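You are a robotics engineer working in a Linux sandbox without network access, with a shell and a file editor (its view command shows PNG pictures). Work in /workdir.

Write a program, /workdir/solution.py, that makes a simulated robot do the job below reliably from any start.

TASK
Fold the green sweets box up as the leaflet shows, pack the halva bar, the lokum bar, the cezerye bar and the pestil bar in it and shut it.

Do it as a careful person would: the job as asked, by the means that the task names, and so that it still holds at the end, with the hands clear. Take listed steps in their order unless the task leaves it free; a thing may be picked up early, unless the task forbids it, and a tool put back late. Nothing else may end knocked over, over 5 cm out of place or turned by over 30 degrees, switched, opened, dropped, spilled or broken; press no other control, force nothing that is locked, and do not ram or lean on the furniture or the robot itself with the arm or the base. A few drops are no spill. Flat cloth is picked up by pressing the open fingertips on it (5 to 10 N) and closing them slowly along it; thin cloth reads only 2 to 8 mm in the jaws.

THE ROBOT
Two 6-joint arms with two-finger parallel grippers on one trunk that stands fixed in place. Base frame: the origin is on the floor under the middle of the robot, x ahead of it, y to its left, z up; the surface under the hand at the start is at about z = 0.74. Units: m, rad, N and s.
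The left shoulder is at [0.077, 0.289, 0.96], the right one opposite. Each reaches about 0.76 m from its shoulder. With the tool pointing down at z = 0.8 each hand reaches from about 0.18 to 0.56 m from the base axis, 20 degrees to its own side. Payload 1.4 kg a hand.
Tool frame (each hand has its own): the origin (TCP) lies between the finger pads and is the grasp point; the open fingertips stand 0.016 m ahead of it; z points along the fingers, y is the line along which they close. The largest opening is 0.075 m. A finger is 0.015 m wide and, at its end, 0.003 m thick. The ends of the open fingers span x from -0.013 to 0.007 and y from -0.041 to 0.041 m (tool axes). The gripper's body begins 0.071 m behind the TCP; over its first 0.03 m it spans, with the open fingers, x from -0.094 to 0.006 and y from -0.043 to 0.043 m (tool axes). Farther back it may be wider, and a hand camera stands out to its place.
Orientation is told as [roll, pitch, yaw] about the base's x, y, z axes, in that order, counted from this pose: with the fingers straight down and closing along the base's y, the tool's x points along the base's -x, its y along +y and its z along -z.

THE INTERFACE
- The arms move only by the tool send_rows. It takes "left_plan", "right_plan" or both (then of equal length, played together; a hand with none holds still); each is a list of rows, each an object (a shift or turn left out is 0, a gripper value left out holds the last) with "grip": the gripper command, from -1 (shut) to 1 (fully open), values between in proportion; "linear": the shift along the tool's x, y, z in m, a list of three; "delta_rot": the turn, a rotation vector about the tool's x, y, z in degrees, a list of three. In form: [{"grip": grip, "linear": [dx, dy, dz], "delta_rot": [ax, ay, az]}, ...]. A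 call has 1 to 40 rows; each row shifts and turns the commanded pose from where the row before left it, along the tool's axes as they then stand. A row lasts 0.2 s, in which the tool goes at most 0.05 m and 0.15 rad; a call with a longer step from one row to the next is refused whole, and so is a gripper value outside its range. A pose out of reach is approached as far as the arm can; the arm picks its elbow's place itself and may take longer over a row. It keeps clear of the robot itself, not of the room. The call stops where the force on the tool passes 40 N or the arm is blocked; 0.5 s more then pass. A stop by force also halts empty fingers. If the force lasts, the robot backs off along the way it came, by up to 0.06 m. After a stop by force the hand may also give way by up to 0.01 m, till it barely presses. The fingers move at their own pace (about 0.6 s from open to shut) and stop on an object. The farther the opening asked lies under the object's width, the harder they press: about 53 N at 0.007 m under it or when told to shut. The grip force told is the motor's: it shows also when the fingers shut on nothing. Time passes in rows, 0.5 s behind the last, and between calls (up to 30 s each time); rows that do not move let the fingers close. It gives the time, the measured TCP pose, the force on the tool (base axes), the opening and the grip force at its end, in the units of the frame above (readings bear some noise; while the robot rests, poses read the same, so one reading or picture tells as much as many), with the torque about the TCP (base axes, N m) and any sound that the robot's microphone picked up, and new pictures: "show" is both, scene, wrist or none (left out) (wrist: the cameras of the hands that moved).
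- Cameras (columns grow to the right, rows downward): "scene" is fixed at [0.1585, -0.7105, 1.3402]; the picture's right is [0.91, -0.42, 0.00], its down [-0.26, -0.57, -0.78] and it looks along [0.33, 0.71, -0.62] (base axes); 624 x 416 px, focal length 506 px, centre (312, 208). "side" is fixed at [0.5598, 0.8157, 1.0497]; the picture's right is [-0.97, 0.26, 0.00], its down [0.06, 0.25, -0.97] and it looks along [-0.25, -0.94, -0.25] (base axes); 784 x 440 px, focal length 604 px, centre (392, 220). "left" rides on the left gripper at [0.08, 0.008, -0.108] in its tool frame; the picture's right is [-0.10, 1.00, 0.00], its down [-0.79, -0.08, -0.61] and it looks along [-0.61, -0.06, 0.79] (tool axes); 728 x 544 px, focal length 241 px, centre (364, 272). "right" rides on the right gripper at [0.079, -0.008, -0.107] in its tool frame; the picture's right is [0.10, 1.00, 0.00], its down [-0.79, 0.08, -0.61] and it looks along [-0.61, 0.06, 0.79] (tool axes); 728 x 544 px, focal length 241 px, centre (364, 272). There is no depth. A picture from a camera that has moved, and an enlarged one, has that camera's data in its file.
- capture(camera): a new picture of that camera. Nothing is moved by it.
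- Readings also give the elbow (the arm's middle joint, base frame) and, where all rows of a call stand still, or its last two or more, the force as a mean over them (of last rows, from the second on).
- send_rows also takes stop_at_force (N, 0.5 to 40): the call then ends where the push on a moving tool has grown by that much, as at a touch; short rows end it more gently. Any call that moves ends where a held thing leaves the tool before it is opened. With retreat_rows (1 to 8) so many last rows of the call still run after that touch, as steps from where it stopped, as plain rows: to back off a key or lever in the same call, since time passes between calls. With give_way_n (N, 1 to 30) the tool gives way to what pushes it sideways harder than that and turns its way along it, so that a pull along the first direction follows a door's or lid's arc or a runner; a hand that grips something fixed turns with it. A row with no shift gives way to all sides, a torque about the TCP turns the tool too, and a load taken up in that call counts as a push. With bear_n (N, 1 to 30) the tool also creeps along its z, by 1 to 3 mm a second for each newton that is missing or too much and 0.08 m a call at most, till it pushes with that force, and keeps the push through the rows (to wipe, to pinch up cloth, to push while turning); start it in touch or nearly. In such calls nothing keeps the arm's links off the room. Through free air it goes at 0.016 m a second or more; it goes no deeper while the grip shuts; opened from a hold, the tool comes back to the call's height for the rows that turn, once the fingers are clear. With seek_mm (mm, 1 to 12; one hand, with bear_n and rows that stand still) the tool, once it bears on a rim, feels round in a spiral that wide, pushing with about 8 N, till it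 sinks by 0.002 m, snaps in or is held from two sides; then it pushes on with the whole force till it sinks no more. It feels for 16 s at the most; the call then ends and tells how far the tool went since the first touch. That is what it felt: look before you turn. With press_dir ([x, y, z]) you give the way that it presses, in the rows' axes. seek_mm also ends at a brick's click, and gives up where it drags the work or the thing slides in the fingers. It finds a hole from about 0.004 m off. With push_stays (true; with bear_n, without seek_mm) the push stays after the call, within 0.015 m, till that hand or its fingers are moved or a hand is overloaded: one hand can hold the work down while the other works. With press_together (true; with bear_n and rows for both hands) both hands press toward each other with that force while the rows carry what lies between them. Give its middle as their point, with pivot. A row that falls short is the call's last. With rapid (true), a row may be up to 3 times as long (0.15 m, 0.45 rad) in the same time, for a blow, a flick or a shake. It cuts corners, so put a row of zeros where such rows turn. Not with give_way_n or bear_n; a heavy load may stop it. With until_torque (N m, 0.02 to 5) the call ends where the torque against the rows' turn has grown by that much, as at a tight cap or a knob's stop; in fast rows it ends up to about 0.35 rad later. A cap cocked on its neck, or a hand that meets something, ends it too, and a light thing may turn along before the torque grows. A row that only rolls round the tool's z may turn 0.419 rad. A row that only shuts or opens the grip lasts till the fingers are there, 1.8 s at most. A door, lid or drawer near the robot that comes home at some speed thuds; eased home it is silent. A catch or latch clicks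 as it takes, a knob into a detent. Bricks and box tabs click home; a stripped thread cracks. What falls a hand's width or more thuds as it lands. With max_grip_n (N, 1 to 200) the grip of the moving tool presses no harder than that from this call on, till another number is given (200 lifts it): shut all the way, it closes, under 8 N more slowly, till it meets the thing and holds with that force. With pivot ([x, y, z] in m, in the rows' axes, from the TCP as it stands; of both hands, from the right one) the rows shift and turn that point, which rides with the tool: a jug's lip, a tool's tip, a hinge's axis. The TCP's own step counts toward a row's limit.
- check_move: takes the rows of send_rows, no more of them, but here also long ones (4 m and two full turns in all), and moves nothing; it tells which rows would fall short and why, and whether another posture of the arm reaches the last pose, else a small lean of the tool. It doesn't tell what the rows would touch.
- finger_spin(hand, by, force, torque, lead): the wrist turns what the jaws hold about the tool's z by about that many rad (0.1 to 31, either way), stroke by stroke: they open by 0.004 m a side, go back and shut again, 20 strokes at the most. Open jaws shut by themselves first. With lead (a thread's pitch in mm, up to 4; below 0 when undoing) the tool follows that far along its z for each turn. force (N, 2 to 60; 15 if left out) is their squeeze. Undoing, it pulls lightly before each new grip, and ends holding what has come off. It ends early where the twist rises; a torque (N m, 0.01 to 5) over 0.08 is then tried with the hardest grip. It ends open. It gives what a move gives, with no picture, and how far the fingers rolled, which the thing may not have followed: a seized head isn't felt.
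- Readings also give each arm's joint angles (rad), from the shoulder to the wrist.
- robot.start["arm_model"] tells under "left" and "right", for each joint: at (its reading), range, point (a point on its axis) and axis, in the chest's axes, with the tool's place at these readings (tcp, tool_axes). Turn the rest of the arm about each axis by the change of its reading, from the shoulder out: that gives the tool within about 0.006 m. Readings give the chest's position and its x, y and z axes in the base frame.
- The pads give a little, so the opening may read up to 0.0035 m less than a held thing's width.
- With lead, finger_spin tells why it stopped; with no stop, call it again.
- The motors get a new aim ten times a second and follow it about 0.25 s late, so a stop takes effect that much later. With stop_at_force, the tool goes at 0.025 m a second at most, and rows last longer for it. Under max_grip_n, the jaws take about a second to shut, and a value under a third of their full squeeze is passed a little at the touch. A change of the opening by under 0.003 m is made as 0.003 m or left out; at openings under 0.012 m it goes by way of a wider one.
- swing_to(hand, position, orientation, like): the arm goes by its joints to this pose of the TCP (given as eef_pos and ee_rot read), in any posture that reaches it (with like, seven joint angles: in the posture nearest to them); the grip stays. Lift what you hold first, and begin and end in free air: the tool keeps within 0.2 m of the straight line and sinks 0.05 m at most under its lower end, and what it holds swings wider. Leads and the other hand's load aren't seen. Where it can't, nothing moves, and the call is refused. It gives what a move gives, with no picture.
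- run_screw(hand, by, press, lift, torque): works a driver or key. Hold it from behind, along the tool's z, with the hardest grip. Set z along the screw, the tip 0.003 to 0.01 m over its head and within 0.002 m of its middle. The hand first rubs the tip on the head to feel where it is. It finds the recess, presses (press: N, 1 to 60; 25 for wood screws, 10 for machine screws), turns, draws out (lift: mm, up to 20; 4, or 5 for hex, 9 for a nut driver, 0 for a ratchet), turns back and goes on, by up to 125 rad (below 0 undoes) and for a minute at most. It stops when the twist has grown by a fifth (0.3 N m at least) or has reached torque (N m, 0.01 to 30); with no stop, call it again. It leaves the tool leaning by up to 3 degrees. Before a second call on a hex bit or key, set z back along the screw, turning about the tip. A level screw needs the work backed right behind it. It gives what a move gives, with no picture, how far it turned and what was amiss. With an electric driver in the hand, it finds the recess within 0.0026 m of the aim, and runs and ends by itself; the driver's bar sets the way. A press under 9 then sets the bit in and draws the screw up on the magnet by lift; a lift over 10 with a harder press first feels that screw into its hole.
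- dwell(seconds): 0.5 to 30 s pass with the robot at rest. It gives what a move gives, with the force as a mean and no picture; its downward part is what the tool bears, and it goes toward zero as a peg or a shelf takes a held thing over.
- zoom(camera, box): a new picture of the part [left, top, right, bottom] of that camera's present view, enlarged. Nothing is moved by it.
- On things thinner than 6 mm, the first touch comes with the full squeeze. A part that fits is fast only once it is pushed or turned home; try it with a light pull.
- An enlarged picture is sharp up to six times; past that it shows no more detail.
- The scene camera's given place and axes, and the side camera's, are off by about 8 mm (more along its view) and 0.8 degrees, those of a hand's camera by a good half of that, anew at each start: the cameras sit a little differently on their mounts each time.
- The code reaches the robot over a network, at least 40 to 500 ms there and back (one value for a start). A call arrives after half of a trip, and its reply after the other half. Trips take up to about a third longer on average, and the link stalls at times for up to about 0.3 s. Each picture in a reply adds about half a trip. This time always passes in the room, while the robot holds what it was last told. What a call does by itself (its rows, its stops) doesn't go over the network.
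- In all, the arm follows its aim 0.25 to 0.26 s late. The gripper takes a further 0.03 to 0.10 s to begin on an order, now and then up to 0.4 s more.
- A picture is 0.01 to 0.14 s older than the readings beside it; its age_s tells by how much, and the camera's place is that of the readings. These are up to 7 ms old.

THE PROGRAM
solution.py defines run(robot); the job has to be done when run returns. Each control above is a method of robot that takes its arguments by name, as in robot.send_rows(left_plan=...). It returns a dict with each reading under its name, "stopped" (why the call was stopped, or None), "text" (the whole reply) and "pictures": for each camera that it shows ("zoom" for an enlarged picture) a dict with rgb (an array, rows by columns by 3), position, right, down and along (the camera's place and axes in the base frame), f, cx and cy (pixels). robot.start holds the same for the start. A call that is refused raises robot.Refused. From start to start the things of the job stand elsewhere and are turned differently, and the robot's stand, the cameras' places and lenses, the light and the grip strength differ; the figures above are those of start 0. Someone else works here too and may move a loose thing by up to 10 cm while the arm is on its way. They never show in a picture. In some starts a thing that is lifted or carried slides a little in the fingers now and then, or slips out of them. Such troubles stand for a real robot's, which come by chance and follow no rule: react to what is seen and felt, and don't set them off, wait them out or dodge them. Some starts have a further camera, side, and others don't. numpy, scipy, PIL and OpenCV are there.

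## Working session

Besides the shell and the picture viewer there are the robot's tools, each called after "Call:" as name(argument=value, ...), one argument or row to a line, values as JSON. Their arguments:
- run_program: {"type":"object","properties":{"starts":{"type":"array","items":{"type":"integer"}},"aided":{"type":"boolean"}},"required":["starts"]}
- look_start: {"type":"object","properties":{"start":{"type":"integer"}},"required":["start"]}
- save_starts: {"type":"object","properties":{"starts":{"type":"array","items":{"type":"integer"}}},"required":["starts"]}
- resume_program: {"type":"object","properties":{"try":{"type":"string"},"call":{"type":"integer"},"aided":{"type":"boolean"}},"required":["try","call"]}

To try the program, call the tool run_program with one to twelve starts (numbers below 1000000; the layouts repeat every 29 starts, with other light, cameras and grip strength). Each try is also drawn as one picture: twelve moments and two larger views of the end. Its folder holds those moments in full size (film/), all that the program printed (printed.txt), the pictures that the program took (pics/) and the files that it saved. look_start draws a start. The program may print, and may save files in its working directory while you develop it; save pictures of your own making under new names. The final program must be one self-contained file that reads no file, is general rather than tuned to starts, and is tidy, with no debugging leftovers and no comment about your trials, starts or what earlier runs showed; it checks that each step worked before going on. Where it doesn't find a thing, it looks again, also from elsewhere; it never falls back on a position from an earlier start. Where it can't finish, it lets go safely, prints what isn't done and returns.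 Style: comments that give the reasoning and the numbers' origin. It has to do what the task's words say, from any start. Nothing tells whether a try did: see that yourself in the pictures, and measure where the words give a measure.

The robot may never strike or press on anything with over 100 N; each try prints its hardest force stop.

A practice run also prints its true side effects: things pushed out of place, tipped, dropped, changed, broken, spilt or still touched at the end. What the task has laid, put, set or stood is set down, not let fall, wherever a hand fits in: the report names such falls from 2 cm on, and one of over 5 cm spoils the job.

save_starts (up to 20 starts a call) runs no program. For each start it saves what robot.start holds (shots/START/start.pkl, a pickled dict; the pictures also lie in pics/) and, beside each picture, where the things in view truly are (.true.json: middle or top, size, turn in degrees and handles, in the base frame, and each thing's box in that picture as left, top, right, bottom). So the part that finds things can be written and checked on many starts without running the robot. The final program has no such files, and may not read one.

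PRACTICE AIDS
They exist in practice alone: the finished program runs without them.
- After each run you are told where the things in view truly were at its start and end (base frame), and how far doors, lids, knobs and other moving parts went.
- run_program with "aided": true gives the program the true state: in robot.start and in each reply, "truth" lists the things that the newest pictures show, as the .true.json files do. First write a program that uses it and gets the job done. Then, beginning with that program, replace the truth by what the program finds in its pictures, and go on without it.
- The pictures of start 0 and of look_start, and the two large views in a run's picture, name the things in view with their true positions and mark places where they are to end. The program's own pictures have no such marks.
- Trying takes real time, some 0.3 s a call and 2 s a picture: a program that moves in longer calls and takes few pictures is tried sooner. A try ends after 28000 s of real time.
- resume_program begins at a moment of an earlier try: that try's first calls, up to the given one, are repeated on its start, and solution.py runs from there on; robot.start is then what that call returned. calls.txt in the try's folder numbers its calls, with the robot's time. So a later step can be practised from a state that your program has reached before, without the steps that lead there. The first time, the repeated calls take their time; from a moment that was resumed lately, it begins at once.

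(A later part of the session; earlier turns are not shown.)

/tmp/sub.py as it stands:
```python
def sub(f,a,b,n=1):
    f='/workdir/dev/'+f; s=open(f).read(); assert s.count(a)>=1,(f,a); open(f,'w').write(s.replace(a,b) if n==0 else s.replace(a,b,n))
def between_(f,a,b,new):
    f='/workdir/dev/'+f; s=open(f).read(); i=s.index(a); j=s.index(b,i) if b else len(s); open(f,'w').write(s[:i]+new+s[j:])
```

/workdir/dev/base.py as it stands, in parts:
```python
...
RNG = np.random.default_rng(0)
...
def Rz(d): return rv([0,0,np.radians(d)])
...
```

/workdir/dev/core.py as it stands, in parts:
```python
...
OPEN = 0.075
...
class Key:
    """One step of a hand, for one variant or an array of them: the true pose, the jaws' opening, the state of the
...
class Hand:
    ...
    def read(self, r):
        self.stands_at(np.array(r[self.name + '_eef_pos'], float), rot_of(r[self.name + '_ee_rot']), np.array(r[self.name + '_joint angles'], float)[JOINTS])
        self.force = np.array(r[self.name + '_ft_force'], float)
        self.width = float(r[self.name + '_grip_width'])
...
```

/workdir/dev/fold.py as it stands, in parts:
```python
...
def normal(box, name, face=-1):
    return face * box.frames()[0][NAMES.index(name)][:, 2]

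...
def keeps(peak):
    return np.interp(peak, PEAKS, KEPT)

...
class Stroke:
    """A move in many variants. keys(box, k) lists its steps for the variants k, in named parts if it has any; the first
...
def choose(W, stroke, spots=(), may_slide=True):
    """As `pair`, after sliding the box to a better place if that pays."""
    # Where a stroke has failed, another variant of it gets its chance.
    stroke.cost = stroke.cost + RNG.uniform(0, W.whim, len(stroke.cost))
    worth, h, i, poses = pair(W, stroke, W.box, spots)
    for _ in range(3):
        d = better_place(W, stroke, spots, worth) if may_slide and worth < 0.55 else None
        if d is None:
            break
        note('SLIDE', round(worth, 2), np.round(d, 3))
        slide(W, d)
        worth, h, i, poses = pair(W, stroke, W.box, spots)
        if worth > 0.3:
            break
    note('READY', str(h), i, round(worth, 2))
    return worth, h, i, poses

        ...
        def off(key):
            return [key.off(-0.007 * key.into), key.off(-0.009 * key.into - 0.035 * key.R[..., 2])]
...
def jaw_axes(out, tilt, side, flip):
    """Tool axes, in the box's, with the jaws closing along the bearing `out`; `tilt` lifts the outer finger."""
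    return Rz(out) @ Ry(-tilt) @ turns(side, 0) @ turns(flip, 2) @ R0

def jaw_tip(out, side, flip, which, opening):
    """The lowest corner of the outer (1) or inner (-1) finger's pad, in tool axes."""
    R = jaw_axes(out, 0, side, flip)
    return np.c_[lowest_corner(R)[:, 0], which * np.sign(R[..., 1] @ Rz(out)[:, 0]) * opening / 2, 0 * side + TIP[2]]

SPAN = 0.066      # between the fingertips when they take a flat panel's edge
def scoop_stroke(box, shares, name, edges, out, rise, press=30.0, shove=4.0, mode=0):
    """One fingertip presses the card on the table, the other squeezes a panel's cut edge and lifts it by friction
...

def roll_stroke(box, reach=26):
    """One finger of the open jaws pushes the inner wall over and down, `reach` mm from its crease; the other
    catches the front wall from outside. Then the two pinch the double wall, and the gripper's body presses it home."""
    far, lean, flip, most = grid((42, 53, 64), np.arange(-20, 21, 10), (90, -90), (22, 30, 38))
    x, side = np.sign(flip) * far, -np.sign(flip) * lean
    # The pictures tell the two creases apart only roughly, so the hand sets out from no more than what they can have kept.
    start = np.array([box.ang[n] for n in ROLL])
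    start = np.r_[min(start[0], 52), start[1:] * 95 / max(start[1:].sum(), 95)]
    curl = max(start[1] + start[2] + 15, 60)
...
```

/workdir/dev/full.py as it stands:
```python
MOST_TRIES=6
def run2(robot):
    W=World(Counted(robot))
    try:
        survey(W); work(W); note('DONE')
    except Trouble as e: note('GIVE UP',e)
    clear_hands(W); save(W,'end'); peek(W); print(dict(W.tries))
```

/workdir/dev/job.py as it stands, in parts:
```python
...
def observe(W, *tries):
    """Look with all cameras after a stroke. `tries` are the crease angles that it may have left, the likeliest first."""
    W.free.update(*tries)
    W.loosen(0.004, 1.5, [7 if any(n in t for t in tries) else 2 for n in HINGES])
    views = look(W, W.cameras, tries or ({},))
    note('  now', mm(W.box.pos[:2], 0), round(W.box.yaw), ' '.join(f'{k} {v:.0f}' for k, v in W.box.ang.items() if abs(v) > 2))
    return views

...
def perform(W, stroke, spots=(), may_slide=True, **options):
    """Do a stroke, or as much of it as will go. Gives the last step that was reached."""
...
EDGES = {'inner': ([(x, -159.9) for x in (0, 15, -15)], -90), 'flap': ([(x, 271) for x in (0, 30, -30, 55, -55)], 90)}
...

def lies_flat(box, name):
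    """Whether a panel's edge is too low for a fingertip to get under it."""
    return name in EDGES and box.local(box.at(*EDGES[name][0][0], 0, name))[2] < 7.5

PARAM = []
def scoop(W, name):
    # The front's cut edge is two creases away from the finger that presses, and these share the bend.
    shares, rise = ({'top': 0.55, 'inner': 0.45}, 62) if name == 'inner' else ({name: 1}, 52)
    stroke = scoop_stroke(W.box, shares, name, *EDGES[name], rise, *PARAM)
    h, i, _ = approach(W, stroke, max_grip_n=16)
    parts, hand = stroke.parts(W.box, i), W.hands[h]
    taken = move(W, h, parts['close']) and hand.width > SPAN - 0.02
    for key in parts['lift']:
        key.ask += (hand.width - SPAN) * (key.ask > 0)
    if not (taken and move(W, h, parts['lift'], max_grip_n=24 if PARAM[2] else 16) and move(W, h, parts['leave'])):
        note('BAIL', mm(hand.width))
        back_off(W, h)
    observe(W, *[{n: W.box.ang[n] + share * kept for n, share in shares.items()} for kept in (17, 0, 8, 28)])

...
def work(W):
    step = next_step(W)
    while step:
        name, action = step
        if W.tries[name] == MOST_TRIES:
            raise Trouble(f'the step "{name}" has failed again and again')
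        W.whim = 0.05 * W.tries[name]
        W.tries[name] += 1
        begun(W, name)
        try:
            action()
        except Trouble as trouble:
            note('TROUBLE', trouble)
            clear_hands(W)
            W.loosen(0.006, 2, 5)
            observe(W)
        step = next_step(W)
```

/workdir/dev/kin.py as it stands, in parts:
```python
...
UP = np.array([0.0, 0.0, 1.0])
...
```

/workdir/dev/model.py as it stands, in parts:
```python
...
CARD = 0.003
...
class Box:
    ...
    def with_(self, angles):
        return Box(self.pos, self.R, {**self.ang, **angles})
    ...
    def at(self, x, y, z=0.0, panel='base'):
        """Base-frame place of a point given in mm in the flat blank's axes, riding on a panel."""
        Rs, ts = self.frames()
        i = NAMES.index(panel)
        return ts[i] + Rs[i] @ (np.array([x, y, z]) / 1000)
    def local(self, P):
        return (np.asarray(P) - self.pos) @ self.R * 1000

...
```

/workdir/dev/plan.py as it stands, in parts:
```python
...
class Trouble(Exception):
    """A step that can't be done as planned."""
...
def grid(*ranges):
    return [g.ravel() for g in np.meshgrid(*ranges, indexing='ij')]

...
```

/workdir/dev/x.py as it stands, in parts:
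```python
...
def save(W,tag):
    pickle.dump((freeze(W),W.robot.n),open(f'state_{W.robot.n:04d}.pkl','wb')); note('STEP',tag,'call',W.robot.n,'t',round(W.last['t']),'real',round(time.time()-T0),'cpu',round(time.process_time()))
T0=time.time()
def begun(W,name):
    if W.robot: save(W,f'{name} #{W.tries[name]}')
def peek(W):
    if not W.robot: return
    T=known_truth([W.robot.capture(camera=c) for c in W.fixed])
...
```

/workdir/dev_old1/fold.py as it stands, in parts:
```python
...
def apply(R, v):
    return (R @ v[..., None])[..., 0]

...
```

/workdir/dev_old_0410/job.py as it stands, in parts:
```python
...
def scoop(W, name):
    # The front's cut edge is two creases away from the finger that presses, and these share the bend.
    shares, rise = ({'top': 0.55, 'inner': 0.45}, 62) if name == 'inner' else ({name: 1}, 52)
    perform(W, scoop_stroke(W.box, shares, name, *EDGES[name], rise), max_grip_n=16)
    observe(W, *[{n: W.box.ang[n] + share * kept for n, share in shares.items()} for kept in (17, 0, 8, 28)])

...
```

Call:
run_program(
  starts=[31,36,38,43,46,48,52],
  aided=true,
)

```text
start 31: the program ran to its end; ended at 187 s after 111 calls; force stops 0; side effects: none; picture: runs/096_start31/film.png
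truly, at the start (base frame, m): green sweets box middle [0.333, -0.114, 0.741], turned -28.0 degrees; halva bar middle [0.206, 0.254, 0.749], turned 67.0 degrees; green sweets box inside top [0.333, -0.112, 0.743], turned -28.0 degrees; lokum bar middle [0.515, 0.259, 0.749], turned 33.0 degrees; cezerye bar middle [0.504, -0.294, 0.749], turned -96.0 degrees; pestil bar middle [0.396, -0.453, 0.749], turned -65.0 degrees; green sweets box inner wall middle [0.267, -0.238, 0.741], turned to 0.0 degrees (shut 90.0, open 0.0); green sweets box wall top middle [0.279, -0.215, 0.741], turned to -0.0 degrees (shut 90.0, open 0.0); green sweets box left back ear middle [0.269, 0.02, 0.741], turned to 0.0 degrees (shut 90.0, open 0.0); green sweets box front wall middle [0.291, -0.193, 0.741], turned to -0.0 degrees (shut 90.0, open 0.0); green sweets box left lid wing middle [0.319, 0.093, 0.741], turned to 0.0 degrees (shut 90.0, open 0.0); green sweets box right front ear middle [0.395, -0.251, 0.741], turned to -0.0 degrees (shut 90.0, open 0.0); green sweets box left side middle [0.228, -0.058, 0.741], turned to 0.0 degrees (shut 90.0, open 0.0); green sweets box back wall middle [0.375, -0.035, 0.741], turned to -0.0 degrees (shut 90.0, open 0.0); green sweets box lid middle [0.414, 0.039, 0.741], turned to -0.0 degrees (shut 90.0, open 0.0); green sweets box right side middle [0.438, -0.17, 0.741], turned to 0.0 degrees (shut 90.0, open 0.0)
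truly, at the end (base frame, m): green sweets box middle [0.32, -0.103, 0.742], turned -28.0 degrees; halva bar middle [0.206, 0.254, 0.749], turned 67.0 degrees; green sweets box inside top [0.321, -0.101, 0.743], turned -28.0 degrees; lokum bar middle [0.515, 0.259, 0.749], turned 33.0 degrees; cezerye bar middle [0.504, -0.294, 0.749], turned -96.0 degrees; pestil bar middle [0.396, -0.453, 0.749], turned -65.0 degrees; green sweets box left lid wing middle [0.309, 0.103, 0.748], turned to 22.8 degrees (shut 90.0, open 0.0); green sweets box left back ear middle [0.258, 0.031, 0.747], turned to 0.1 degrees (shut 90.0, open 0.0); green sweets box lid middle [0.402, 0.05, 0.741], turned to 0.0 degrees (shut 90.0, open 0.0); green sweets box lid flap middle [0.439, 0.119, 0.747], turned to 18.0 degrees (shut 90.0, open 0.0); green sweets box back wall middle [0.362, -0.024, 0.742], turned to 0.0 degrees (shut 90.0, open 0.0); green sweets box left side middle [0.215, -0.047, 0.747], turned to 14.1 degrees (shut 90.0, open 0.0); green sweets box right lid wing middle [0.498, 0.001, 0.747], turned to 18.0 degrees (shut 90.0, open 0.0); green sweets box right back ear middle [0.465, -0.08, 0.749], turned to 0.0 degrees (shut 90.0, open 0.0); green sweets box left front ear middle [0.172, -0.127, 0.747], turned to 0.0 degrees (shut 90.0, open 0.0); green sweets box right side middle [0.424, -0.159, 0.749], turned to 18.6 degrees (shut 90.0, open 0.0)
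truly, parts that move: green sweets box inner wall turns from 90 (shut) to 0 (open) degrees: 0 at the start, -0.2 to 41.6 on the way, 16.1 at the end; green sweets box wall top turns from 90 (shut) to 0 (open) degrees: -0 at the start, -0 to 11.9 on the way, 0.8 at the end; green sweets box left back ear turns from 90 (shut) to 0 (open) degrees: 0 at the start, 0 to 0.1 on the way, 0.1 at the end; green sweets box front wall turns from 90 (shut) to 0 (open) degrees: -0 at the start, -0.2 to 0.1 on the way, -0.2 at the end; green sweets box left lid wing turns from 90 (shut) to 0 (open) degrees: 0 at the start, 0 to 53.3 on the way, 22.8 at the end; green sweets box right front ear turns from 90 (shut) to 0 (open) degrees: -0 at the start, -0 to -0 on the way, 0 at the end; green sweets box left side turns from 90 (shut) to 0 (open) degrees: 0 at the start, 0 to 14.1 on the way, 14.1 at the end; green sweets box back wall turns from 90 (shut) to 0 (open) degrees: -0 at the start, -0 to 0.1 on the way, 0 at the end

start 36: the program ran to its end; ended at 185 s after 105 calls; force stops 0; side effects: none; picture: runs/096_start36/film.png
truly, at the start (base frame, m): green sweets box middle [0.394, -0.186, 0.741], turned 9.0 degrees; halva bar middle [0.297, 0.228, 0.749], turned 61.0 degrees; green sweets box inside top [0.394, -0.184, 0.743], turned 9.0 degrees; lokum bar middle [0.627, 0.201, 0.749], turned -118.0 degrees; cezerye bar middle [0.319, -0.429, 0.749], turned -13.0 degrees; pestil bar middle [0.487, -0.405, 0.749], turned -77.0 degrees; green sweets box left lid wing middle [0.259, -0.029, 0.741], turned to 0.0 degrees (shut 90.0, open 0.0); green sweets box left side middle [0.276, -0.205, 0.741], turned to 0.0 degrees (shut 90.0, open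 0.0); green sweets box left front ear middle [0.291, -0.295, 0.741], turned to -0.0 degrees (shut 90.0, open 0.0); green sweets box lid flap middle [0.354, 0.064, 0.741], turned to 0.0 degrees (shut 90.0, open 0.0); green sweets box lid middle [0.367, -0.015, 0.741], turned to -0.0 degrees (shut 90.0, open 0.0); green sweets box front wall middle [0.408, -0.274, 0.741], turned to -0.0 degrees (shut 90.0, open 0.0); green sweets box left back ear middle [0.263, -0.117, 0.741], turned to 0.0 degrees (shut 90.0, open 0.0); green sweets box wall top middle [0.412, -0.299, 0.741], turned to -0.0 degrees (shut 90.0, open 0.0); green sweets box inner wall middle [0.416, -0.324, 0.741], turned to 0.0 degrees (shut 90.0, open 0.0); green sweets box back wall middle [0.38, -0.098, 0.741], turned to -0.0 degrees (shut 90.0, open 0.0)
truly, at the end (base frame, m): green sweets box middle [0.384, -0.213, 0.742], turned 5.0 degrees; halva bar middle [0.297, 0.228, 0.749], turned 61.0 degrees; green sweets box inside top [0.384, -0.212, 0.743], turned 5.0 degrees; lokum bar middle [0.627, 0.201, 0.749], turned -118.0 degrees; cezerye bar middle [0.319, -0.429, 0.749], turned -13.0 degrees; pestil bar middle [0.488, -0.411, 0.749], turned -77.0 degrees; green sweets box left lid wing middle [0.261, -0.048, 0.747], turned to 20.5 degrees (shut 90.0, open 0.0); green sweets box lid middle [0.368, -0.041, 0.741], turned to -0.0 degrees (shut 90.0, open 0.0); green sweets box left back ear middle [0.259, -0.136, 0.748], turned to 0.0 degrees (shut 90.0, open 0.0); green sweets box lid flap middle [0.361, 0.038, 0.745], turned to 12.0 degrees (shut 90.0, open 0.0); green sweets box back wall middle [0.376, -0.125, 0.741], turned to 0.0 degrees (shut 90.0, open 0.0); green sweets box left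 front ear middle [0.275, -0.316, 0.748], turned to -0.2 degrees (shut 90.0, open 0.0); green sweets box left side middle [0.267, -0.224, 0.748], turned to 16.4 degrees (shut 90.0, open 0.0); green sweets box right lid wing middle [0.476, -0.028, 0.744], turned to 8.6 degrees (shut 90.0, open 0.0); green sweets box front wall middle [0.393, -0.302, 0.742], turned to -0.0 degrees (shut 90.0, open 0.0); green sweets box wall top middle [0.395, -0.328, 0.742], turned to 0.3 degrees (shut 90.0, open 0.0)
truly, parts that move: green sweets box left lid wing turns from 90 (shut) to 0 (open) degrees: 0 at the start, 0 to 45.3 on the way, 20.5 at the end; green sweets box left side turns from 90 (shut) to 0 (open) degrees: 0 at the start, 0 to 39.5 on the way, 16.4 at the end; green sweets box left front ear turns from 90 (shut) to 0 (open) degrees: -0 at the start, -0.2 to 0.1 on the way, -0.2 at the end; green sweets box lid flap turns from 90 (shut) to 0 (open) degrees: 0 at the start, 0 to 12 on the way, 12 at the end; green sweets box lid turns from 90 (shut) to 0 (open) degrees: -0 at the start, -0.2 to 0.1 on the way, -0 at the end; green sweets box front wall turns from 90 (shut) to 0 (open) degrees: -0 at the start, -0.3 to 3.2 on the way, -0 at the end; green sweets box left back ear turns from 90 (shut) to 0 (open) degrees: 0 at the start, 0 to 0.1 on the way, 0 at the end; green sweets box wall top turns from 90 (shut) to 0 (open) degrees: -0 at the start, -0 to 0.5 on the way, 0.3 at the end

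start 38: the program ran to its end; ended at 178 s after 108 calls; force stops 0; side effects: none; picture: runs/096_start38/film.png
truly, at the start (base frame, m): green sweets box middle [0.361, -0.109, 0.741], turned -140.0 degrees; halva bar middle [0.289, 0.234, 0.749], turned -108.0 degrees; green sweets box inside top [0.362, -0.11, 0.743], turned -140.0 degrees; lokum bar middle [0.635, 0.156, 0.749], turned -15.0 degrees; cezerye bar middle [0.299, -0.319, 0.749], turned -2.0 degrees; pestil bar middle [0.474, -0.473, 0.749], turned 10.0 degrees; green sweets box right back ear middle [0.327, -0.253, 0.741], turned to 0.0 degrees (shut 90.0, open 0.0); green sweets box right lid wing middle [0.391, -0.313, 0.741], turned to 0.0 degrees (shut 90.0, open 0.0); green sweets box right side middle [0.27, -0.185, 0.741], turned to 0.0 degrees (shut 90.0, open 0.0); green sweets box back wall middle [0.419, -0.177, 0.741], turned to -0.0 degrees (shut 90.0, open 0.0); green sweets box inner wall middle [0.271, -0.001, 0.741], turned to 0.0 degrees (shut 90.0, open 0.0); green sweets box wall top middle [0.287, -0.021, 0.741], turned to -0.0 degrees (shut 90.0, open 0.0); green sweets box lid middle [0.473, -0.241, 0.741], turned to -0.0 degrees (shut 90.0, open 0.0); green sweets box front wall middle [0.304, -0.04, 0.741], turned to -0.0 degrees (shut 90.0, open 0.0); green sweets box left front ear middle [0.393, 0.038, 0.741], turned to -0.0 degrees (shut 90.0, open 0.0); green sweets box right front ear middle [0.211, -0.115, 0.741], turned to -0.0 degrees (shut 90.0, open 0.0)
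truly, at the end (base frame, m): green sweets box middle [0.329, -0.101, 0.742], turned -139.0 degrees; halva bar middle [0.289, 0.234, 0.749], turned -108.0 degrees; green sweets box inside top [0.33, -0.102, 0.743], turned -139.0 degrees; lokum bar middle [0.635, 0.156, 0.749], turned -15.0 degrees; cezerye bar middle [0.297, -0.321, 0.749], turned -4.0 degrees; pestil bar middle [0.474, -0.473, 0.749], turned 10.0 degrees; green sweets box left lid wing middle [0.526, -0.162, 0.745], turned to 10.6 degrees (shut 90.0, open 0.0); green sweets box left back ear middle [0.476, -0.09, 0.746], turned to 0.2 degrees (shut 90.0, open 0.0); green sweets box lid middle [0.443, -0.232, 0.741], turned to 0.1 degrees (shut 90.0, open 0.0); green sweets box lid flap middle [0.495, -0.291, 0.746], turned to 13.9 degrees (shut 90.0, open 0.0); green sweets box back wall middle [0.387, -0.168, 0.742], turned to -0.1 degrees (shut 90.0, open 0.0); green sweets box left side middle [0.418, -0.023, 0.746], turned to 10.5 degrees (shut 90.0, open 0.0); leaflet middle [0.731, -0.108, 0.873], turned -92.0 degrees; green sweets box right lid wing middle [0.363, -0.304, 0.747], turned to 19.6 degrees (shut 90.0, open 0.0); green sweets box right back ear middle [0.298, -0.246, 0.744], turned to 0.0 degrees (shut 90.0, open 0.0); green sweets box left front ear middle [0.358, 0.046, 0.746], turned to 0.0 degrees (shut 90.0, open 0.0)
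truly, parts that move: green sweets box right back ear turns from 90 (shut) to 0 (open) degrees: 0 at the start, 0 to 0 on the way, 0 at the end; green sweets box right lid wing turns from 90 (shut) to 0 (open) degrees: 0 at the start, 0 to 47.6 on the way, 19.6 at the end; green sweets box right side turns from 90 (shut) to 0 (open) degrees: 0 at the start, 0 to 7.1 on the way, 7.1 at the end; green sweets box back wall turns from 90 (shut) to 0 (open) degrees: -0 at the start, -0.1 to -0 on the way, -0.1 at the end; green sweets box inner wall turns from 90 (shut) to 0 (open) degrees: 0 at the start, 0 to 17.6 on the way, 17.6 at the end; green sweets box wall top turns from 90 (shut) to 0 (open) degrees: -0 at the start, -0 to 0.8 on the way, 0.7 at the end; green sweets box lid turns from 90 (shut) to 0 (open) degrees: -0 at the start, -0 to 0.1 on the way, 0.1 at the end; green sweets box front wall turns from 90 (shut) to 0 (open) degrees: -0 at the start, -0.1 to 0.1 on the way, -0.1 at the end

start 43: the program ran to its end; ended at 162 s after 98 calls; force stops 0; side effects: none; picture: runs/096_start43/film.png
truly, at the start (base frame, m): green sweets box middle [0.413, -0.053, 0.741], turned -14.0 degrees; halva bar middle [0.384, 0.423, 0.749], turned -171.0 degrees; green sweets box inside top [0.414, -0.052, 0.743], turned -14.0 degrees; lokum bar middle [0.324, 0.331, 0.749], turned 84.0 degrees; cezerye bar middle [0.503, -0.273, 0.749], turned 87.0 degrees; pestil bar middle [0.329, -0.303, 0.749], turned 100.0 degrees; green sweets box wall top middle [0.385, -0.165, 0.741], turned to -0.0 degrees (shut 90.0, open 0.0); green sweets box front wall middle [0.392, -0.14, 0.741], turned to -0.0 degrees (shut 90.0, open 0.0); green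 sweets box inner wall middle [0.379, -0.19, 0.741], turned to 0.0 degrees (shut 90.0, open 0.0); green sweets box left front ear middle [0.276, -0.113, 0.741], turned to -0.0 degrees (shut 90.0, open 0.0); green sweets box left lid wing middle [0.351, 0.144, 0.741], turned to 0.0 degrees (shut 90.0, open 0.0); green sweets box left back ear middle [0.32, 0.062, 0.741], turned to 0.0 degrees (shut 90.0, open 0.0); green sweets box right front ear middle [0.506, -0.171, 0.741], turned to -0.0 degrees (shut 90.0, open 0.0); green sweets box left side middle [0.298, -0.024, 0.741], turned to 0.0 degrees (shut 90.0, open 0.0); green sweets box right side middle [0.529, -0.082, 0.741], turned to 0.0 degrees (shut 90.0, open 0.0); green sweets box lid middle [0.456, 0.115, 0.741], turned to -0.0 degrees (shut 90.0, open 0.0)
truly, at the end (base frame, m): green sweets box middle [0.409, -0.002, 0.742], turned -13.0 degrees; halva bar middle [0.384, 0.423, 0.749], turned -171.0 degrees; green sweets box inside top [0.41, 0.0, 0.743], turned -13.0 degrees; lokum bar middle [0.324, 0.331, 0.749], turned 84.0 degrees; cezerye bar middle [0.503, -0.273, 0.749], turned 87.0 degrees; pestil bar middle [0.329, -0.303, 0.749], turned 100.0 degrees; green sweets box left lid wing middle [0.344, 0.195, 0.746], turned to 14.3 degrees (shut 90.0, open 0.0); green sweets box left back ear middle [0.315, 0.112, 0.747], turned to 0.5 degrees (shut 90.0, open 0.0); green sweets box lid middle [0.449, 0.167, 0.741], turned to 0.0 degrees (shut 90.0, open 0.0); green sweets box lid flap middle [0.467, 0.243, 0.748], turned to 19.6 degrees (shut 90.0, open 0.0); green sweets box back wall middle [0.43, 0.085, 0.742], turned to -0.0 degrees (shut 90.0, open 0.0); green sweets box left side middle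 [0.294, 0.026, 0.747], turned to 14.0 degrees (shut 90.0, open 0.0); green sweets box right lid wing middle [0.556, 0.145, 0.742], turned to 0.1 degrees (shut 90.0, open 0.0); green sweets box right back ear middle [0.544, 0.057, 0.748], turned to 0.2 degrees (shut 90.0, open 0.0); green sweets box left front ear middle [0.273, -0.064, 0.747], turned to 0.0 degrees (shut 90.0, open 0.0); green sweets box right side middle [0.524, -0.029, 0.748], turned to 17.5 degrees (shut 90.0, open 0.0)
truly, parts that move: green sweets box wall top turns from 90 (shut) to 0 (open) degrees: -0 at the start, -0 to 0.5 on the way, 0.5 at the end; green sweets box front wall turns from 90 (shut) to 0 (open) degrees: -0 at the start, -0 to 3 on the way, -0 at the end; green sweets box inner wall turns from 90 (shut) to 0 (open) degrees: 0 at the start, -0.3 to 0 on the way, -0.3 at the end; green sweets box left front ear turns from 90 (shut) to 0 (open) degrees: -0 at the start, -0 to -0 on the way, 0 at the end; green sweets box left lid wing turns from 90 (shut) to 0 (open) degrees: 0 at the start, 0 to 14.3 on the way, 14.3 at the end; green sweets box left back ear turns from 90 (shut) to 0 (open) degrees: 0 at the start, 0 to 0.5 on the way, 0.5 at the end; green sweets box right front ear turns from 90 (shut) to 0 (open) degrees: -0 at the start, -0 to -0 on the way, -0 at the end; green sweets box left side turns from 90 (shut) to 0 (open) degrees: 0 at the start, 0 to 40.1 on the way, 14 at the end

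start 46: the program ran to its end; ended at 162 s after 78 calls; force stops 0; side effects: none; picture: runs/096_start46/film.png
truly, at the start (base frame, m): green sweets box middle [0.371, 0.039, 0.741], turned 6.0 degrees; halva bar middle [0.431, 0.532, 0.749], turned -130.0 degrees; green sweets box inside top [0.371, 0.041, 0.743], turned 6.0 degrees; lokum bar middle [0.4, 0.405, 0.749], turned 119.0 degrees; cezerye bar middle [0.315, -0.347, 0.749], turned 55.0 degrees; pestil bar middle [0.201, -0.226, 0.749], turned 33.0 degrees; green sweets box left lid wing middle [0.245, 0.203, 0.741], turned to 0.0 degrees (shut 90.0, open 0.0); green sweets box left back ear middle [0.244, 0.115, 0.741], turned to 0.0 degrees (shut 90.0, open 0.0); green sweets box lid middle [0.353, 0.211, 0.741], turned to -0.0 degrees (shut 90.0, open 0.0); green sweets box back wall middle [0.362, 0.128, 0.741], turned to -0.0 degrees (shut 90.0, open 0.0); green sweets box lid flap middle [0.345, 0.29, 0.741], turned to 0.0 degrees (shut 90.0, open 0.0); green sweets box left side middle [0.253, 0.027, 0.741], turned to 0.0 degrees (shut 90.0, open 0.0); green sweets box right lid wing middle [0.461, 0.225, 0.741], turned to 0.0 degrees (shut 90.0, open 0.0); green sweets box right back ear middle [0.48, 0.139, 0.741], turned to 0.0 degrees (shut 90.0, open 0.0); green sweets box left front ear middle [0.263, -0.065, 0.741], turned to -0.0 degrees (shut 90.0, open 0.0); green sweets box right side middle [0.49, 0.051, 0.741], turned to 0.0 degrees (shut 90.0, open 0.0)
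truly, at the end (base frame, m): green sweets box middle [0.394, 0.017, 0.742], turned 4.0 degrees; halva bar middle [0.431, 0.532, 0.749], turned -130.0 degrees; green sweets box inside top [0.394, 0.019, 0.743], turned 4.0 degrees; lokum bar middle [0.4, 0.405, 0.749], turned 119.0 degrees; cezerye bar middle [0.315, -0.347, 0.749], turned 55.0 degrees; pestil bar middle [0.201, -0.226, 0.749], turned 33.0 degrees; green sweets box left lid wing middle [0.273, 0.184, 0.747], turned to 19.8 degrees (shut 90.0, open 0.0); green sweets box lid middle [0.381, 0.19, 0.742], turned to 0.1 degrees (shut 90.0, open 0.0); green sweets box left back ear middle [0.269, 0.096, 0.742], turned to 1.2 degrees (shut 90.0, open 0.0); green sweets box lid flap middle [0.375, 0.269, 0.742], turned to 0.1 degrees (shut 90.0, open 0.0); green sweets box back wall middle [0.387, 0.106, 0.742], turned to -0.1 degrees (shut 90.0, open 0.0); green sweets box left side middle [0.275, 0.008, 0.742], turned to 0.0 degrees (shut 90.0, open 0.0); green sweets box right lid wing middle [0.489, 0.201, 0.743], turned to 4.7 degrees (shut 90.0, open 0.0); green sweets box right back ear middle [0.505, 0.115, 0.749], turned to 3.5 degrees (shut 90.0, open 0.0); green sweets box inner wall middle [0.405, -0.12, 0.752], turned to 27.4 degrees (shut 90.0, open 0.0); green sweets box left front ear middle [0.283, -0.084, 0.742], turned to 0.5 degrees (shut 90.0, open 0.0)
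truly, parts that move: green sweets box left lid wing turns from 90 (shut) to 0 (open) degrees: 0 at the start, 0 to 41.7 on the way, 19.8 at the end; green sweets box left back ear turns from 90 (shut) to 0 (open) degrees: 0 at the start, 0 to 1.3 on the way, 1.2 at the end; green sweets box lid turns from 90 (shut) to 0 (open) degrees: -0 at the start, -0 to 1 on the way, 0.1 at the end; green sweets box back wall turns from 90 (shut) to 0 (open) degrees: -0 at the start, -0.2 to 0.9 on the way, -0.1 at the end; green sweets box lid flap turns from 90 (shut) to 0 (open) degrees: 0 at the start, 0 to 0.1 on the way, 0.1 at the end; green sweets box left side turns from 90 (shut) to 0 (open) degrees: 0 at the start, 0 to 0 on the way, 0 at the end; green sweets box right lid wing turns from 90 (shut) to 0 (open) degrees: 0 at the start, 0 to 4.7 on the way, 4.7 at the end; green sweets box right back ear turns from 90 (shut) to 0 (open) degrees: 0 at the start, 0 to 3.6 on the way, 3.5 at the end

start 48: the program ran to its end; ended at 209 s after 108 calls; force stops 0; side effects: none; picture: runs/096_start48/film.png
truly, at the start (base frame, m): green sweets box middle [0.434, -0.166, 0.741], turned 13.0 degrees; halva bar middle [0.344, 0.216, 0.749], turned -124.0 degrees; green sweets box inside top [0.434, -0.165, 0.743], turned 13.0 degrees; lokum bar middle [0.306, 0.319, 0.749], turned -19.0 degrees; cezerye bar middle [0.463, -0.431, 0.749], turned 146.0 degrees; pestil bar middle [0.662, -0.386, 0.749], turned 99.0 degrees; green sweets box left side middle [0.318, -0.193, 0.741], turned to 0.0 degrees (shut 90.0, open 0.0); green sweets box left lid wing middle [0.289, -0.019, 0.741], turned to 0.0 degrees (shut 90.0, open 0.0); green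 sweets box left front ear middle [0.339, -0.283, 0.741], turned to -0.0 degrees (shut 90.0, open 0.0); green sweets box left back ear middle [0.298, -0.107, 0.741], turned to 0.0 degrees (shut 90.0, open 0.0); green sweets box lid flap middle [0.377, 0.08, 0.741], turned to 0.0 degrees (shut 90.0, open 0.0); green sweets box lid middle [0.395, 0.002, 0.741], turned to -0.0 degrees (shut 90.0, open 0.0); green sweets box front wall middle [0.454, -0.253, 0.741], turned to -0.0 degrees (shut 90.0, open 0.0); green sweets box wall top middle [0.46, -0.279, 0.741], turned to -0.0 degrees (shut 90.0, open 0.0); green sweets box back wall middle [0.414, -0.079, 0.741], turned to -0.0 degrees (shut 90.0, open 0.0); green sweets box inner wall middle [0.466, -0.303, 0.741], turned to 0.0 degrees (shut 90.0, open 0.0)
truly, at the end (base frame, m): green sweets box middle [0.423, -0.189, 0.742], turned 11.0 degrees; halva bar middle [0.344, 0.216, 0.749], turned -124.0 degrees; green sweets box inside top [0.423, -0.187, 0.743], turned 11.0 degrees; lokum bar middle [0.306, 0.319, 0.749], turned -19.0 degrees; cezerye bar middle [0.463, -0.431, 0.749], turned 146.0 degrees; pestil bar middle [0.662, -0.386, 0.749], turned 99.0 degrees; green sweets box left lid wing middle [0.283, -0.037, 0.748], turned to 22.3 degrees (shut 90.0, open 0.0); green sweets box lid middle [0.389, -0.019, 0.741], turned to -0.0 degrees (shut 90.0, open 0.0); green sweets box left back ear middle [0.29, -0.125, 0.748], turned to 0.0 degrees (shut 90.0, open 0.0); green sweets box lid flap middle [0.374, 0.058, 0.747], turned to 16.4 degrees (shut 90.0, open 0.0); green sweets box back wall middle [0.406, -0.101, 0.742], turned to 0.0 degrees (shut 90.0, open 0.0); green sweets box left front ear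 middle [0.325, -0.302, 0.748], turned to -0.1 degrees (shut 90.0, open 0.0); green sweets box left side middle [0.307, -0.212, 0.748], turned to 16.9 degrees (shut 90.0, open 0.0); green sweets box right lid wing middle [0.495, 0.005, 0.745], turned to 12.1 degrees (shut 90.0, open 0.0); green sweets box right back ear middle [0.522, -0.079, 0.745], turned to 0.2 degrees (shut 90.0, open 0.0); green sweets box inner wall middle [0.45, -0.325, 0.751], turned to 24.8 degrees (shut 90.0, open 0.0)
truly, parts that move: green sweets box left side turns from 90 (shut) to 0 (open) degrees: 0 at the start, 0 to 39.7 on the way, 16.9 at the end; green sweets box left lid wing turns from 90 (shut) to 0 (open) degrees: 0 at the start, 0 to 48.5 on the way, 22.3 at the end; green sweets box left front ear turns from 90 (shut) to 0 (open) degrees: -0 at the start, -0.1 to -0 on the way, -0.1 at the end; green sweets box left back ear turns from 90 (shut) to 0 (open) degrees: 0 at the start, 0 to 0 on the way, 0 at the end; green sweets box lid flap turns from 90 (shut) to 0 (open) degrees: 0 at the start, 0 to 35.7 on the way, 16.4 at the end; green sweets box lid turns from 90 (shut) to 0 (open) degrees: -0 at the start, -0 to 0.1 on the way, -0 at the end; green sweets box front wall turns from 90 (shut) to 0 (open) degrees: -0 at the start, -0.2 to 3.2 on the way, -0 at the end; green sweets box wall top turns from 90 (shut) to 0 (open) degrees: -0 at the start, -0 to 2.7 on the way, 0.8 at the end

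start 52: the program ran to its end; ended at 201 s after 98 calls; force stops 0; side effects: none; picture: runs/096_start52/film.png
truly, at the start (base frame, m): green sweets box middle [0.358, 0.125, 0.741], turned -167.0 degrees; halva bar middle [0.373, 0.374, 0.749], turned 5.0 degrees; green sweets box inside top [0.358, 0.123, 0.743], turned -167.0 degrees; lokum bar middle [0.224, 0.419, 0.749], turned 78.0 degrees; cezerye bar middle [0.353, -0.224, 0.749], turned 30.0 degrees; pestil bar middle [0.193, -0.212, 0.749], turned 116.0 degrees; green sweets box inner wall middle [0.325, 0.261, 0.741], turned to 0.0 degrees (shut 90.0, open 0.0); green sweets box wall top middle [0.331, 0.237, 0.741], turned to -0.0 degrees (shut 90.0, open 0.0); green sweets box front wall middle [0.337, 0.212, 0.741], turned to -0.0 degrees (shut 90.0, open 0.0); green sweets box right lid wing middle [0.293, -0.072, 0.741], turned to 0.0 degrees (shut 90.0, open 0.0); green sweets box right back ear middle [0.263, 0.011, 0.741], turned to 0.0 degrees (shut 90.0, open 0.0); green sweets box left front ear middle [0.452, 0.242, 0.741], turned to -0.0 degrees (shut 90.0, open 0.0); green sweets box lid middle [0.398, -0.044, 0.741], turned to -0.0 degrees (shut 90.0, open 0.0); green sweets box right front ear middle [0.221, 0.186, 0.741], turned to -0.0 degrees (shut 90.0, open 0.0); green sweets box back wall middle [0.379, 0.038, 0.741], turned to -0.0 degrees (shut 90.0, open 0.0); green sweets box right side middle [0.242, 0.097, 0.741], turned to 0.0 degrees (shut 90.0, open 0.0)
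truly, at the end (base frame, m): green sweets box middle [0.331, 0.136, 0.742], turned -165.0 degrees; halva bar middle [0.373, 0.374, 0.749], turned 5.0 degrees; green sweets box inside top [0.331, 0.134, 0.743], turned -165.0 degrees; lokum bar middle [0.224, 0.419, 0.749], turned 78.0 degrees; cezerye bar middle [0.353, -0.224, 0.749], turned 30.0 degrees; pestil bar middle [0.193, -0.212, 0.749], turned 116.0 degrees; green sweets box left lid wing middle [0.481, -0.006, 0.743], turned to 4.5 degrees (shut 90.0, open 0.0); green sweets box left back ear middle [0.468, 0.081, 0.747], turned to 0.0 degrees (shut 90.0, open 0.0); green sweets box lid middle [0.376, -0.031, 0.741], turned to 0.0 degrees (shut 90.0, open 0.0); green sweets box back wall middle [0.354, 0.05, 0.742], turned to -0.0 degrees (shut 90.0, open 0.0); green sweets box lid flap middle [0.396, -0.108, 0.747], turned to 16.1 degrees (shut 90.0, open 0.0); green sweets box left side middle [0.445, 0.167, 0.747], turned to 14.6 degrees (shut 90.0, open 0.0); leaflet middle [0.661, -0.062, 0.873], turned -94.0 degrees; green sweets box right lid wing middle [0.272, -0.062, 0.747], turned to 18.1 degrees (shut 90.0, open 0.0); green sweets box right back ear middle [0.24, 0.02, 0.749], turned to -0.3 degrees (shut 90.0, open 0.0); green sweets box left front ear middle [0.421, 0.255, 0.748], turned to 1.0 degrees (shut 90.0, open 0.0)
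truly, parts that move: green sweets box inner wall turns from 90 (shut) to 0 (open) degrees: 0 at the start, -0.3 to 0 on the way, -0.3 at the end; green sweets box wall top turns from 90 (shut) to 0 (open) degrees: -0 at the start, -0 to 0.6 on the way, 0.5 at the end; green sweets box front wall turns from 90 (shut) to 0 (open) degrees: -0 at the start, -0.1 to 1.3 on the way, 0.5 at the end; green sweets box right lid wing turns from 90 (shut) to 0 (open) degrees: 0 at the start, 0 to 44.6 on the way, 18.1 at the end; green sweets box right back ear turns from 90 (shut) to 0 (open) degrees: 0 at the start, -0.3 to 0 on the way, -0.3 at the end; green sweets box left front ear turns from 90 (shut) to 0 (open) degrees: -0 at the start, -0 to 1 on the way, 1 at the end; green sweets box lid turns from 90 (shut) to 0 (open) degrees: -0 at the start, -0.1 to 0.3 on the way, 0 at the end; green sweets box right front ear turns from 90 (shut) to 0 (open) degrees: -0 at the start, -0.3 to -0 on the way, -0.3 at the end
```

```bash
cd /workdir; python3 dev/sc3.py '096*'; grep -h -E "STOP|Error" runs/096*/log.txt | cut -c1-80 | sort | uniq -c
```

```text
27 4 0 kept 4 52 wing- edge #1 l lean -23 rad 51 a1 w63 g12 F25 | a4 w0 g43 F21
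27 4 0 kept 10 38 side- edge #1 r lean -1 rad 6 a1 w58 g15 F26 | a10 w1 g0 F21
27 4 0 kept 11 38 wing- edge #1 r lean -23 rad 26 a2 w61 g12 F25 | a11 w0 g0 F18
27 4 0 kept 12 36 flap edge #1 r lean -16 rad 48 a0 w57 g12 F25 | a12 w12 g0 F18
27 4 0 kept 14 38 flap edge #1 r lean -8 rad 49 a0 w60 g15 F22 | a31 w36 g7 F18
27 4 0 kept 14 43 side- edge #1 r lean -12 rad 64 a1 w58 g13 F31 | a40 w41 g13 F29
27 4 0 kept 14 46 side+ edge #1 l lean -8 rad 35 a0 w62 g17 F24 | a36 w41 g13 F21
27 4 0 kept 15 52 side- edge #1 l lean -1 rad 34 a1 w65 g14 F24 | a35 w41 g17 F22
27 4 0 kept 16 52 flap edge #1 r lean -6 rad 72 a0 w61 g15 F27 | a16 w30 g0 F23
27 4 0 kept 16 48 flap edge #1 r lean -16 rad 51 a0 w61 g15 F23 | a36 w40 g8 F19
27 4 0 kept 16 36 side- edge #1 r lean -1 rad 14 a1 w61 g15 F32 | a40 w41 g12 F27
27 4 0 kept 17 31 inner edge #1 r lean 1 rad 44 a0 w61 g12 F28 | a48 w47 g9 F27 | a48 w43 g14 F26
27 4 0 kept 17 48 side- edge #1 r lean 7 rad 10 a0 w61 g13 F29 | a40 w41 g14 F26
27 4 0 kept 18 31 wing+ edge #1 r lean -31 rad 63 a0 w59 g12 F25 | a39 w41 g9 F20
27 4 0 kept 19 31 side+ edge #1 r lean -1 rad 48 a0 w62 g16 F26 | a42 w47 g8 F23
27 4 0 kept 20 43 flap edge #1 l lean -1 rad 86 a0 w65 g13 F27 | a44 w44 g8 F26
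27 4 0 kept 20 46 wing- edge #1 l lean 1 rad 32 a1 w62 g16 F28 | a42 w44 g9 F27
27 4 0 kept 20 36 wing- edge #1 l lean -14 rad 63 a1 w62 g13 F29 | a45 w45 g9 F28
27 4 0 kept 22 48 wing- edge #1 l lean -6 rad 68 a1 w64 g15 F28 | a48 w47 g10 F26
28 4 1 kept 0 36 inner edge #1 r lean 7 rad 79 a0 w63 g10 F28 | a0 w35 g0 F32
28 4 1 kept 0 43 inner edge #1 l lean -30 rad 48 a0 w61 g14 F29 | a0 w38 g0 F6
28 4 1 kept 0 52 inner edge #1 l lean -7 rad 65 a0 w63 g13 F28 | a0 w38 g0 F36
28 4 1 kept 4 36 side+ edge #1 r lean -1 rad 7 a1 w61 g16 F26 | a4 w38 g0 F4
28 4 1 kept 5 46 wing+ edge #1 l lean -0 rad 17 a1 w59 g11 F26 | a5 w34 g0 F24
28 4 1 kept 7 38 side+ edge #1 l lean -23 rad 76 a0 w62 g14 F27 | a7 w37 g0 F27
28 4 1 kept 8 48 side+ edge #1 r lean 15 rad 10 a1 w63 g14 F26 | a8 w42 g0 F3
28 4 1 kept 9 36 wing+ edge #1 r lean -30 rad 28 a2 w59 g12 F25 | a9 w38 g0 F3
28 4 1 kept 12 48 wing+ edge #1 l lean -23 rad 45 a0 w60 g16 F27 | a12 w36 g0 F23
28 4 1 kept 14 31 side- edge #1 r lean 0 rad 84 a0 w65 g16 F32 | a14 w40 g0 F30
28 4 1 kept 14 43 wing- edge #1 r lean -36 rad 73 a3 w63 g14 F31 | a14 w40 g0 F27
28 4 1 kept 18 43 side+ edge #1 r lean -23 rad 40 a0 w61 g13 F26 | a18 w36 g0 F4
28 4 1 kept 18 31 flap edge #1 l lean -7 rad 89 a0 w62 g14 F29 | a45 w40 g5 F28
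28 4 1 kept 18 52 wing+ edge #1 l lean -14 rad 74 a0 w61 g16 F28 | a45 w39 g7 F27
28 4 1 kept 18 38 inner edge #1 r lean 7 rad 77 a1 w66 g14 F25 | a18 w42 g0 F1
28 4 1 kept 20 38 wing+ edge #1 r lean -14 rad 44 a0 w64 g13 F27 | a48 w42 g5 F29
28 4 1 kept 20 52 side+ edge #1 l lean 1 rad 63 a0 w62 g15 F29 | a47 w41 g21 F30
28 4 1 kept 23 31 wing- edge #1 r lean -14 rad 86 a0 w66 g13 F30 | a53 w45 g6 F30
28 4 1 kept 26 48 inner edge #1 r lean 7 rad 77 a0 w62 g16 F24 | a58 w38 g20 F31
28 4 1 kept 30 46 inner edge #1 r lean -22 rad 62 a0 w62 g15 F30 | a61 w38 g20 F31
      2 STOP stopped in row 29 (right hand): the arm was blocked (hand on something [[-0
      2 STOP stopped in row 29 (right hand): the arm was blocked (hand on something [[0.
      1 STOP stopped in row 30 (right hand): the held thing left the tool; the comm [[-0
      1 STOP stopped in row 34 (left hand): the arm was blocked (hand on something  [[-3
```

```bash
cd /workdir; cat > /tmp/p.py <<'E'
exec(open('/tmp/sub.py').read())
between_('fold.py','SPAN = 0.066','def roll_stroke','''def scoop_stroke(box, shares, name, edges, out, rise, press=27.0, span=0.066):
    """One fingertip presses the card on the table, the other squeezes a panel's cut edge and lifts it by friction
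    as the hand tilts. `shares` tells how the bend spreads over the creases between the two."""
    j, side, flip = grid(np.arange(len(edges)), np.arange(-40, 41, 8), (90, -90))
    def keys(box, k):
        o, under = box.R @ Rz(out)[:, 0], box.at(*edges[0], -1.5, name)[2] - (box.pos[2] - CARD / 2)
        def tip(which, w):
            return jaw_tip(out, side[k], flip[k], which, w)
        def key(a, inner, outer, opening=None):
            b, w = box.with_({n: box.ang[n] + share * a for n, share in shares.items()}), span - 2.2e-6 * a ** 2
            # The outer fingertip starts on the table, and stays as far `under` the edge as it is then.
            edge = np.array([b.at(*e, -1.5, name) for e in edges])[j[k]]
            high, far = edge[0, 2] - (box.pos[2] + CARD / 2), np.hypot(w, under)
            R = box.R @ jaw_axes(out, np.degrees(np.arcsin(high / far) - np.arcsin(under / far)), side[k], flip[k])
            foot, w = edge - high * UP - np.sqrt(far ** 2 - high ** 2) * o, opening or w
            # The squeeze takes nearly all of the inner fingertip's friction, so the arm helps with 4 N.
            loads = [(-inner * press * UP, tip(-1, w)), (-outer * press * UP - 4 * o * (inner == 1), tip(1, w))]
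            return Key(foot - apply(R, tip(-1, w)), R, w, b, loads, opening or 0.0)
        down, end = key(0, 0.15, 0.15, OPEN), key(rise, 0.3, 0, OPEN)
        close = [down, key(0, 0.45, 0.4, OPEN)] + [key(0, 0.5, 0.35)] * 4 + [key(0, 1, 0)]
        close[-1].least = span - 0.02
        # Slowly, since the jaws have to close on as the edge rises.
        lift = sum(([key(a, 1, 0)] * 3 for a in range(4, rise + 1, 4)), [])
        rest = box.with_({n: max(keeps(end.box.ang[n]), box.ang[n]) for n in shares})
        return [down.off(0.02 * UP), down.off(0.004 * UP), *close, *lift, end] + [end.off(z * UP + 0.003 * o, box=rest) for z in (0.006, 0.03)]
    return Stroke(box, keys, 0.004 * np.abs(side) + 0.03 * j, (name, *shares))

''')
between_('job.py','    stroke = scoop_stroke','    observe(W, *[{n: W.box.ang[n] + share','''    perform(W, scoop_stroke(W.box, shares, name, *EDGES[name], rise), max_grip_n=16)
''')
sub('job.py',"PARAM = []\n","")
sub('job.py',"'inner': 0.45}, 62)","'inner': 0.45}, 64)")
sub('job.py','''def lies_flat(box, name):
    """Whether a panel's edge is too low for a fingertip to get under it."""
    return name in EDGES and box.local(box.at(*EDGES[name][0][0], 0, name))[2] < 7.5
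''','''def lies_flat(W, name):
    """Whether a panel's edge is too low for a fingertip to get under it. One that won't come higher is tried all the same."""
    stubborn = W.tries[name + ' edge'] >= 2 * (W.tries['front' if name == 'inner' else name] + 1)
    return name in EDGES and W.box.local(W.box.at(*EDGES[name][0][0], 0, name))[2] < (5.5 if stubborn else 7.2)
''')
sub('job.py',"lies_flat(box, ","lies_flat(W, ",0)
sub('fold.py',"""    # Where a stroke has failed, another variant of it gets its chance.
    stroke.cost = stroke.cost + RNG.uniform(0, W.whim, len(stroke.cost))
""","""    # Where a stroke has failed, variants with the hand turned otherwise get their chance.
    stroke.cost = stroke.cost + np.sum(stroke.samples[1].R * RNG.normal(0, W.whim, (3, 3)), (1, 2))
""")
sub('job.py',"W.whim = 0.05 * W.tries[name]","W.whim = 0.03 * min(W.tries[name], 4)")
sub('x.py',"    if W.robot: save(W,f'{name} #{W.tries[name]}')","    if W.robot: save(W,f'{name} #{W.tries[name]}')\n    if W.robot and time.time()-T0>LIMIT[0]: raise Trouble('real time')\nLIMIT=[4800]")
E
python3 /tmp/p.py; cat dev/feas.py; cat dev/st.py; dev/mk.sh dev/full.py
```

```text
exec(open('/workdir/dev/off.py').read())
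LAY=pickle.load(open('/workdir/dev/lay.pkl','rb'))
def world(n,state=None):
    W=offline(thaw(state or LAY[n]),False); W.cur=''; g=globals(); bars={b:W.things[b] for b in BARS if b in W.things}; W.out=[]
    def look(W,cams,tries=({},)): W.box=W.box.with_(tries[0]); return []
    g['look']=look; g['snap']=lambda *a:[]
    g['find_bar']=lambda name,*a,**k:(bars[name],1.0)
    play=W.play
    def play2(commands,opening=None,rest=2,**o):
        r=play(commands,opening,rest,**o)
        for h in opening or {}:
            if o.get('max_grip_n')==6: W.hands[h].width=0.032
            elif W.hands[h].opening==0 and W.cur in BARS: W.hands[h].width=0.032
        if W.cur=='roll' and o.get('max_grip_n')==8: W.clicks+=1
        return r
    W.play=play2
    def set_down2(W,h,above,down,away):
        x=down.R[:,0]; bars[W.cur]=block([*(down.p+down.R@GRASP)[:2],TABLE+BAR[2]],BAR,Rz(np.degrees(np.arctan2(x[1],x[0])))); SD(W,h,above,down,away)
    g['set_down']=set_down2
    def begun(W,name): W.cur=name; W.out.append('| '+name); W.states[name]=freeze2(W)
    W.states={}
    g['begun']=begun
    def note(*a):
        if a[0]=='READY': W.out.append(f'{a[1][0]}{a[3]}')
        elif a[0]=='SLIDE': W.out.append(f'S({a[2][0]*100:.0f},{a[2][1]*100:.0f},{a[2][2]:.0f})')
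        elif a[0] in('TROUBLE','TUCK','out of reach'): W.out.append(' '.join(map(str,a[:2])))
        elif a[0]=='PACK': W.out.append(f'x{a[2]},{a[4]},{a[5]},{a[6]}')
    g['note']=note
    return W
SD=set_down
def freeze2(W):
    s=W.__dict__.pop('states'); d=freeze(W); W.states=s; return d
if __name__=='__main__':
    for n in map(int,sys.argv[1:]):
        W=world(n); t=time.process_time()
        try: work(W); clear_hands(W); r='OK'
        except Trouble as e: r='FAIL '+str(e)
        print(n,r,f'cpu {time.process_time()-t:.0f}',W.stat['calls'],mm(W.stat['arm'],0),mm(W.stat['trunk'],0),mm(W.box.pos[:2],0),round(W.box.yaw),' '.join(W.out),flush=True)
        pickle.dump(W.states,open(f'/tmp/off/states{n}.pkl','wb'))
import sys,re
# one line per step: name, READY, events, estimate changes and errors
for d in sys.argv[1].split(','):
    L=open(f'/workdir/runs/{d}/log.txt').read().split('STEP ')[1:]; prev={}; out=[]
    for b in L:
        ls=b.split('\n'); name=ls[0].split(' call ')[0]; call=ls[0].split(' call ')[1].split()[0]; o=[]; now=None; err=''
        for l in ls[1:]:
            w=l.split()
            if not w: continue
            if w[0]=='READY': o.append(w[1][0]+w[3])
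            elif w[0]=='SLIDE': o.append('S')
            elif w[0] in('BAIL','STOP','SHORT','RESYNC'): o.append(w[0]+(w[1] if w[0]=='BAIL' else ''))
            elif w[0] in('TROUBLE','CLICKS','GIVE','PACK','near','grip','laid','PEEK','tucked','MISS','TUCK','DONE','Traceback','out','bar') or 'Error' in w[0]: o.append('<'+re.sub(r'\.0\b|(?<=,) ','',' '.join(w))[:90]+'>')
            elif w[0]=='SEARCH' and w[1]=='moved': o.append('MOVED')
            elif w[0]=='now': t=l.split(']')[1].split(); now=dict(zip(t[1::2],map(int,t[2::2])))
            elif w[0]=='look' and len(w[2])>1: err=' '.join(f'{a} {b}/{c}' for a,b,c in re.findall(r'([a-z+-]+) (-?\d+)/(-?\d+)',l.split(']')[-1]) if abs(int(b)-int(c))>5)
        ch=''
        if now is not None:
            ch=' '.join(f'{k} {now.get(k,0)}' for k in sorted(set(now)|set(prev)) if abs(now.get(k,0)-prev.get(k,0))>3 or k==name.split()[0]); prev=now
        o=[x for i,x in enumerate(o) if i==0 or x!=o[i-1]]
        out.append(f'{call} {name}: {" ".join(o)} > {ch}'+(f' !{err}' if err else ''))
    pat=sys.argv[2] if len(sys.argv)>2 else '.'
    print('==',d); print('\n'.join(l for l in out if re.search(pat,l.split(':')[0])))
```

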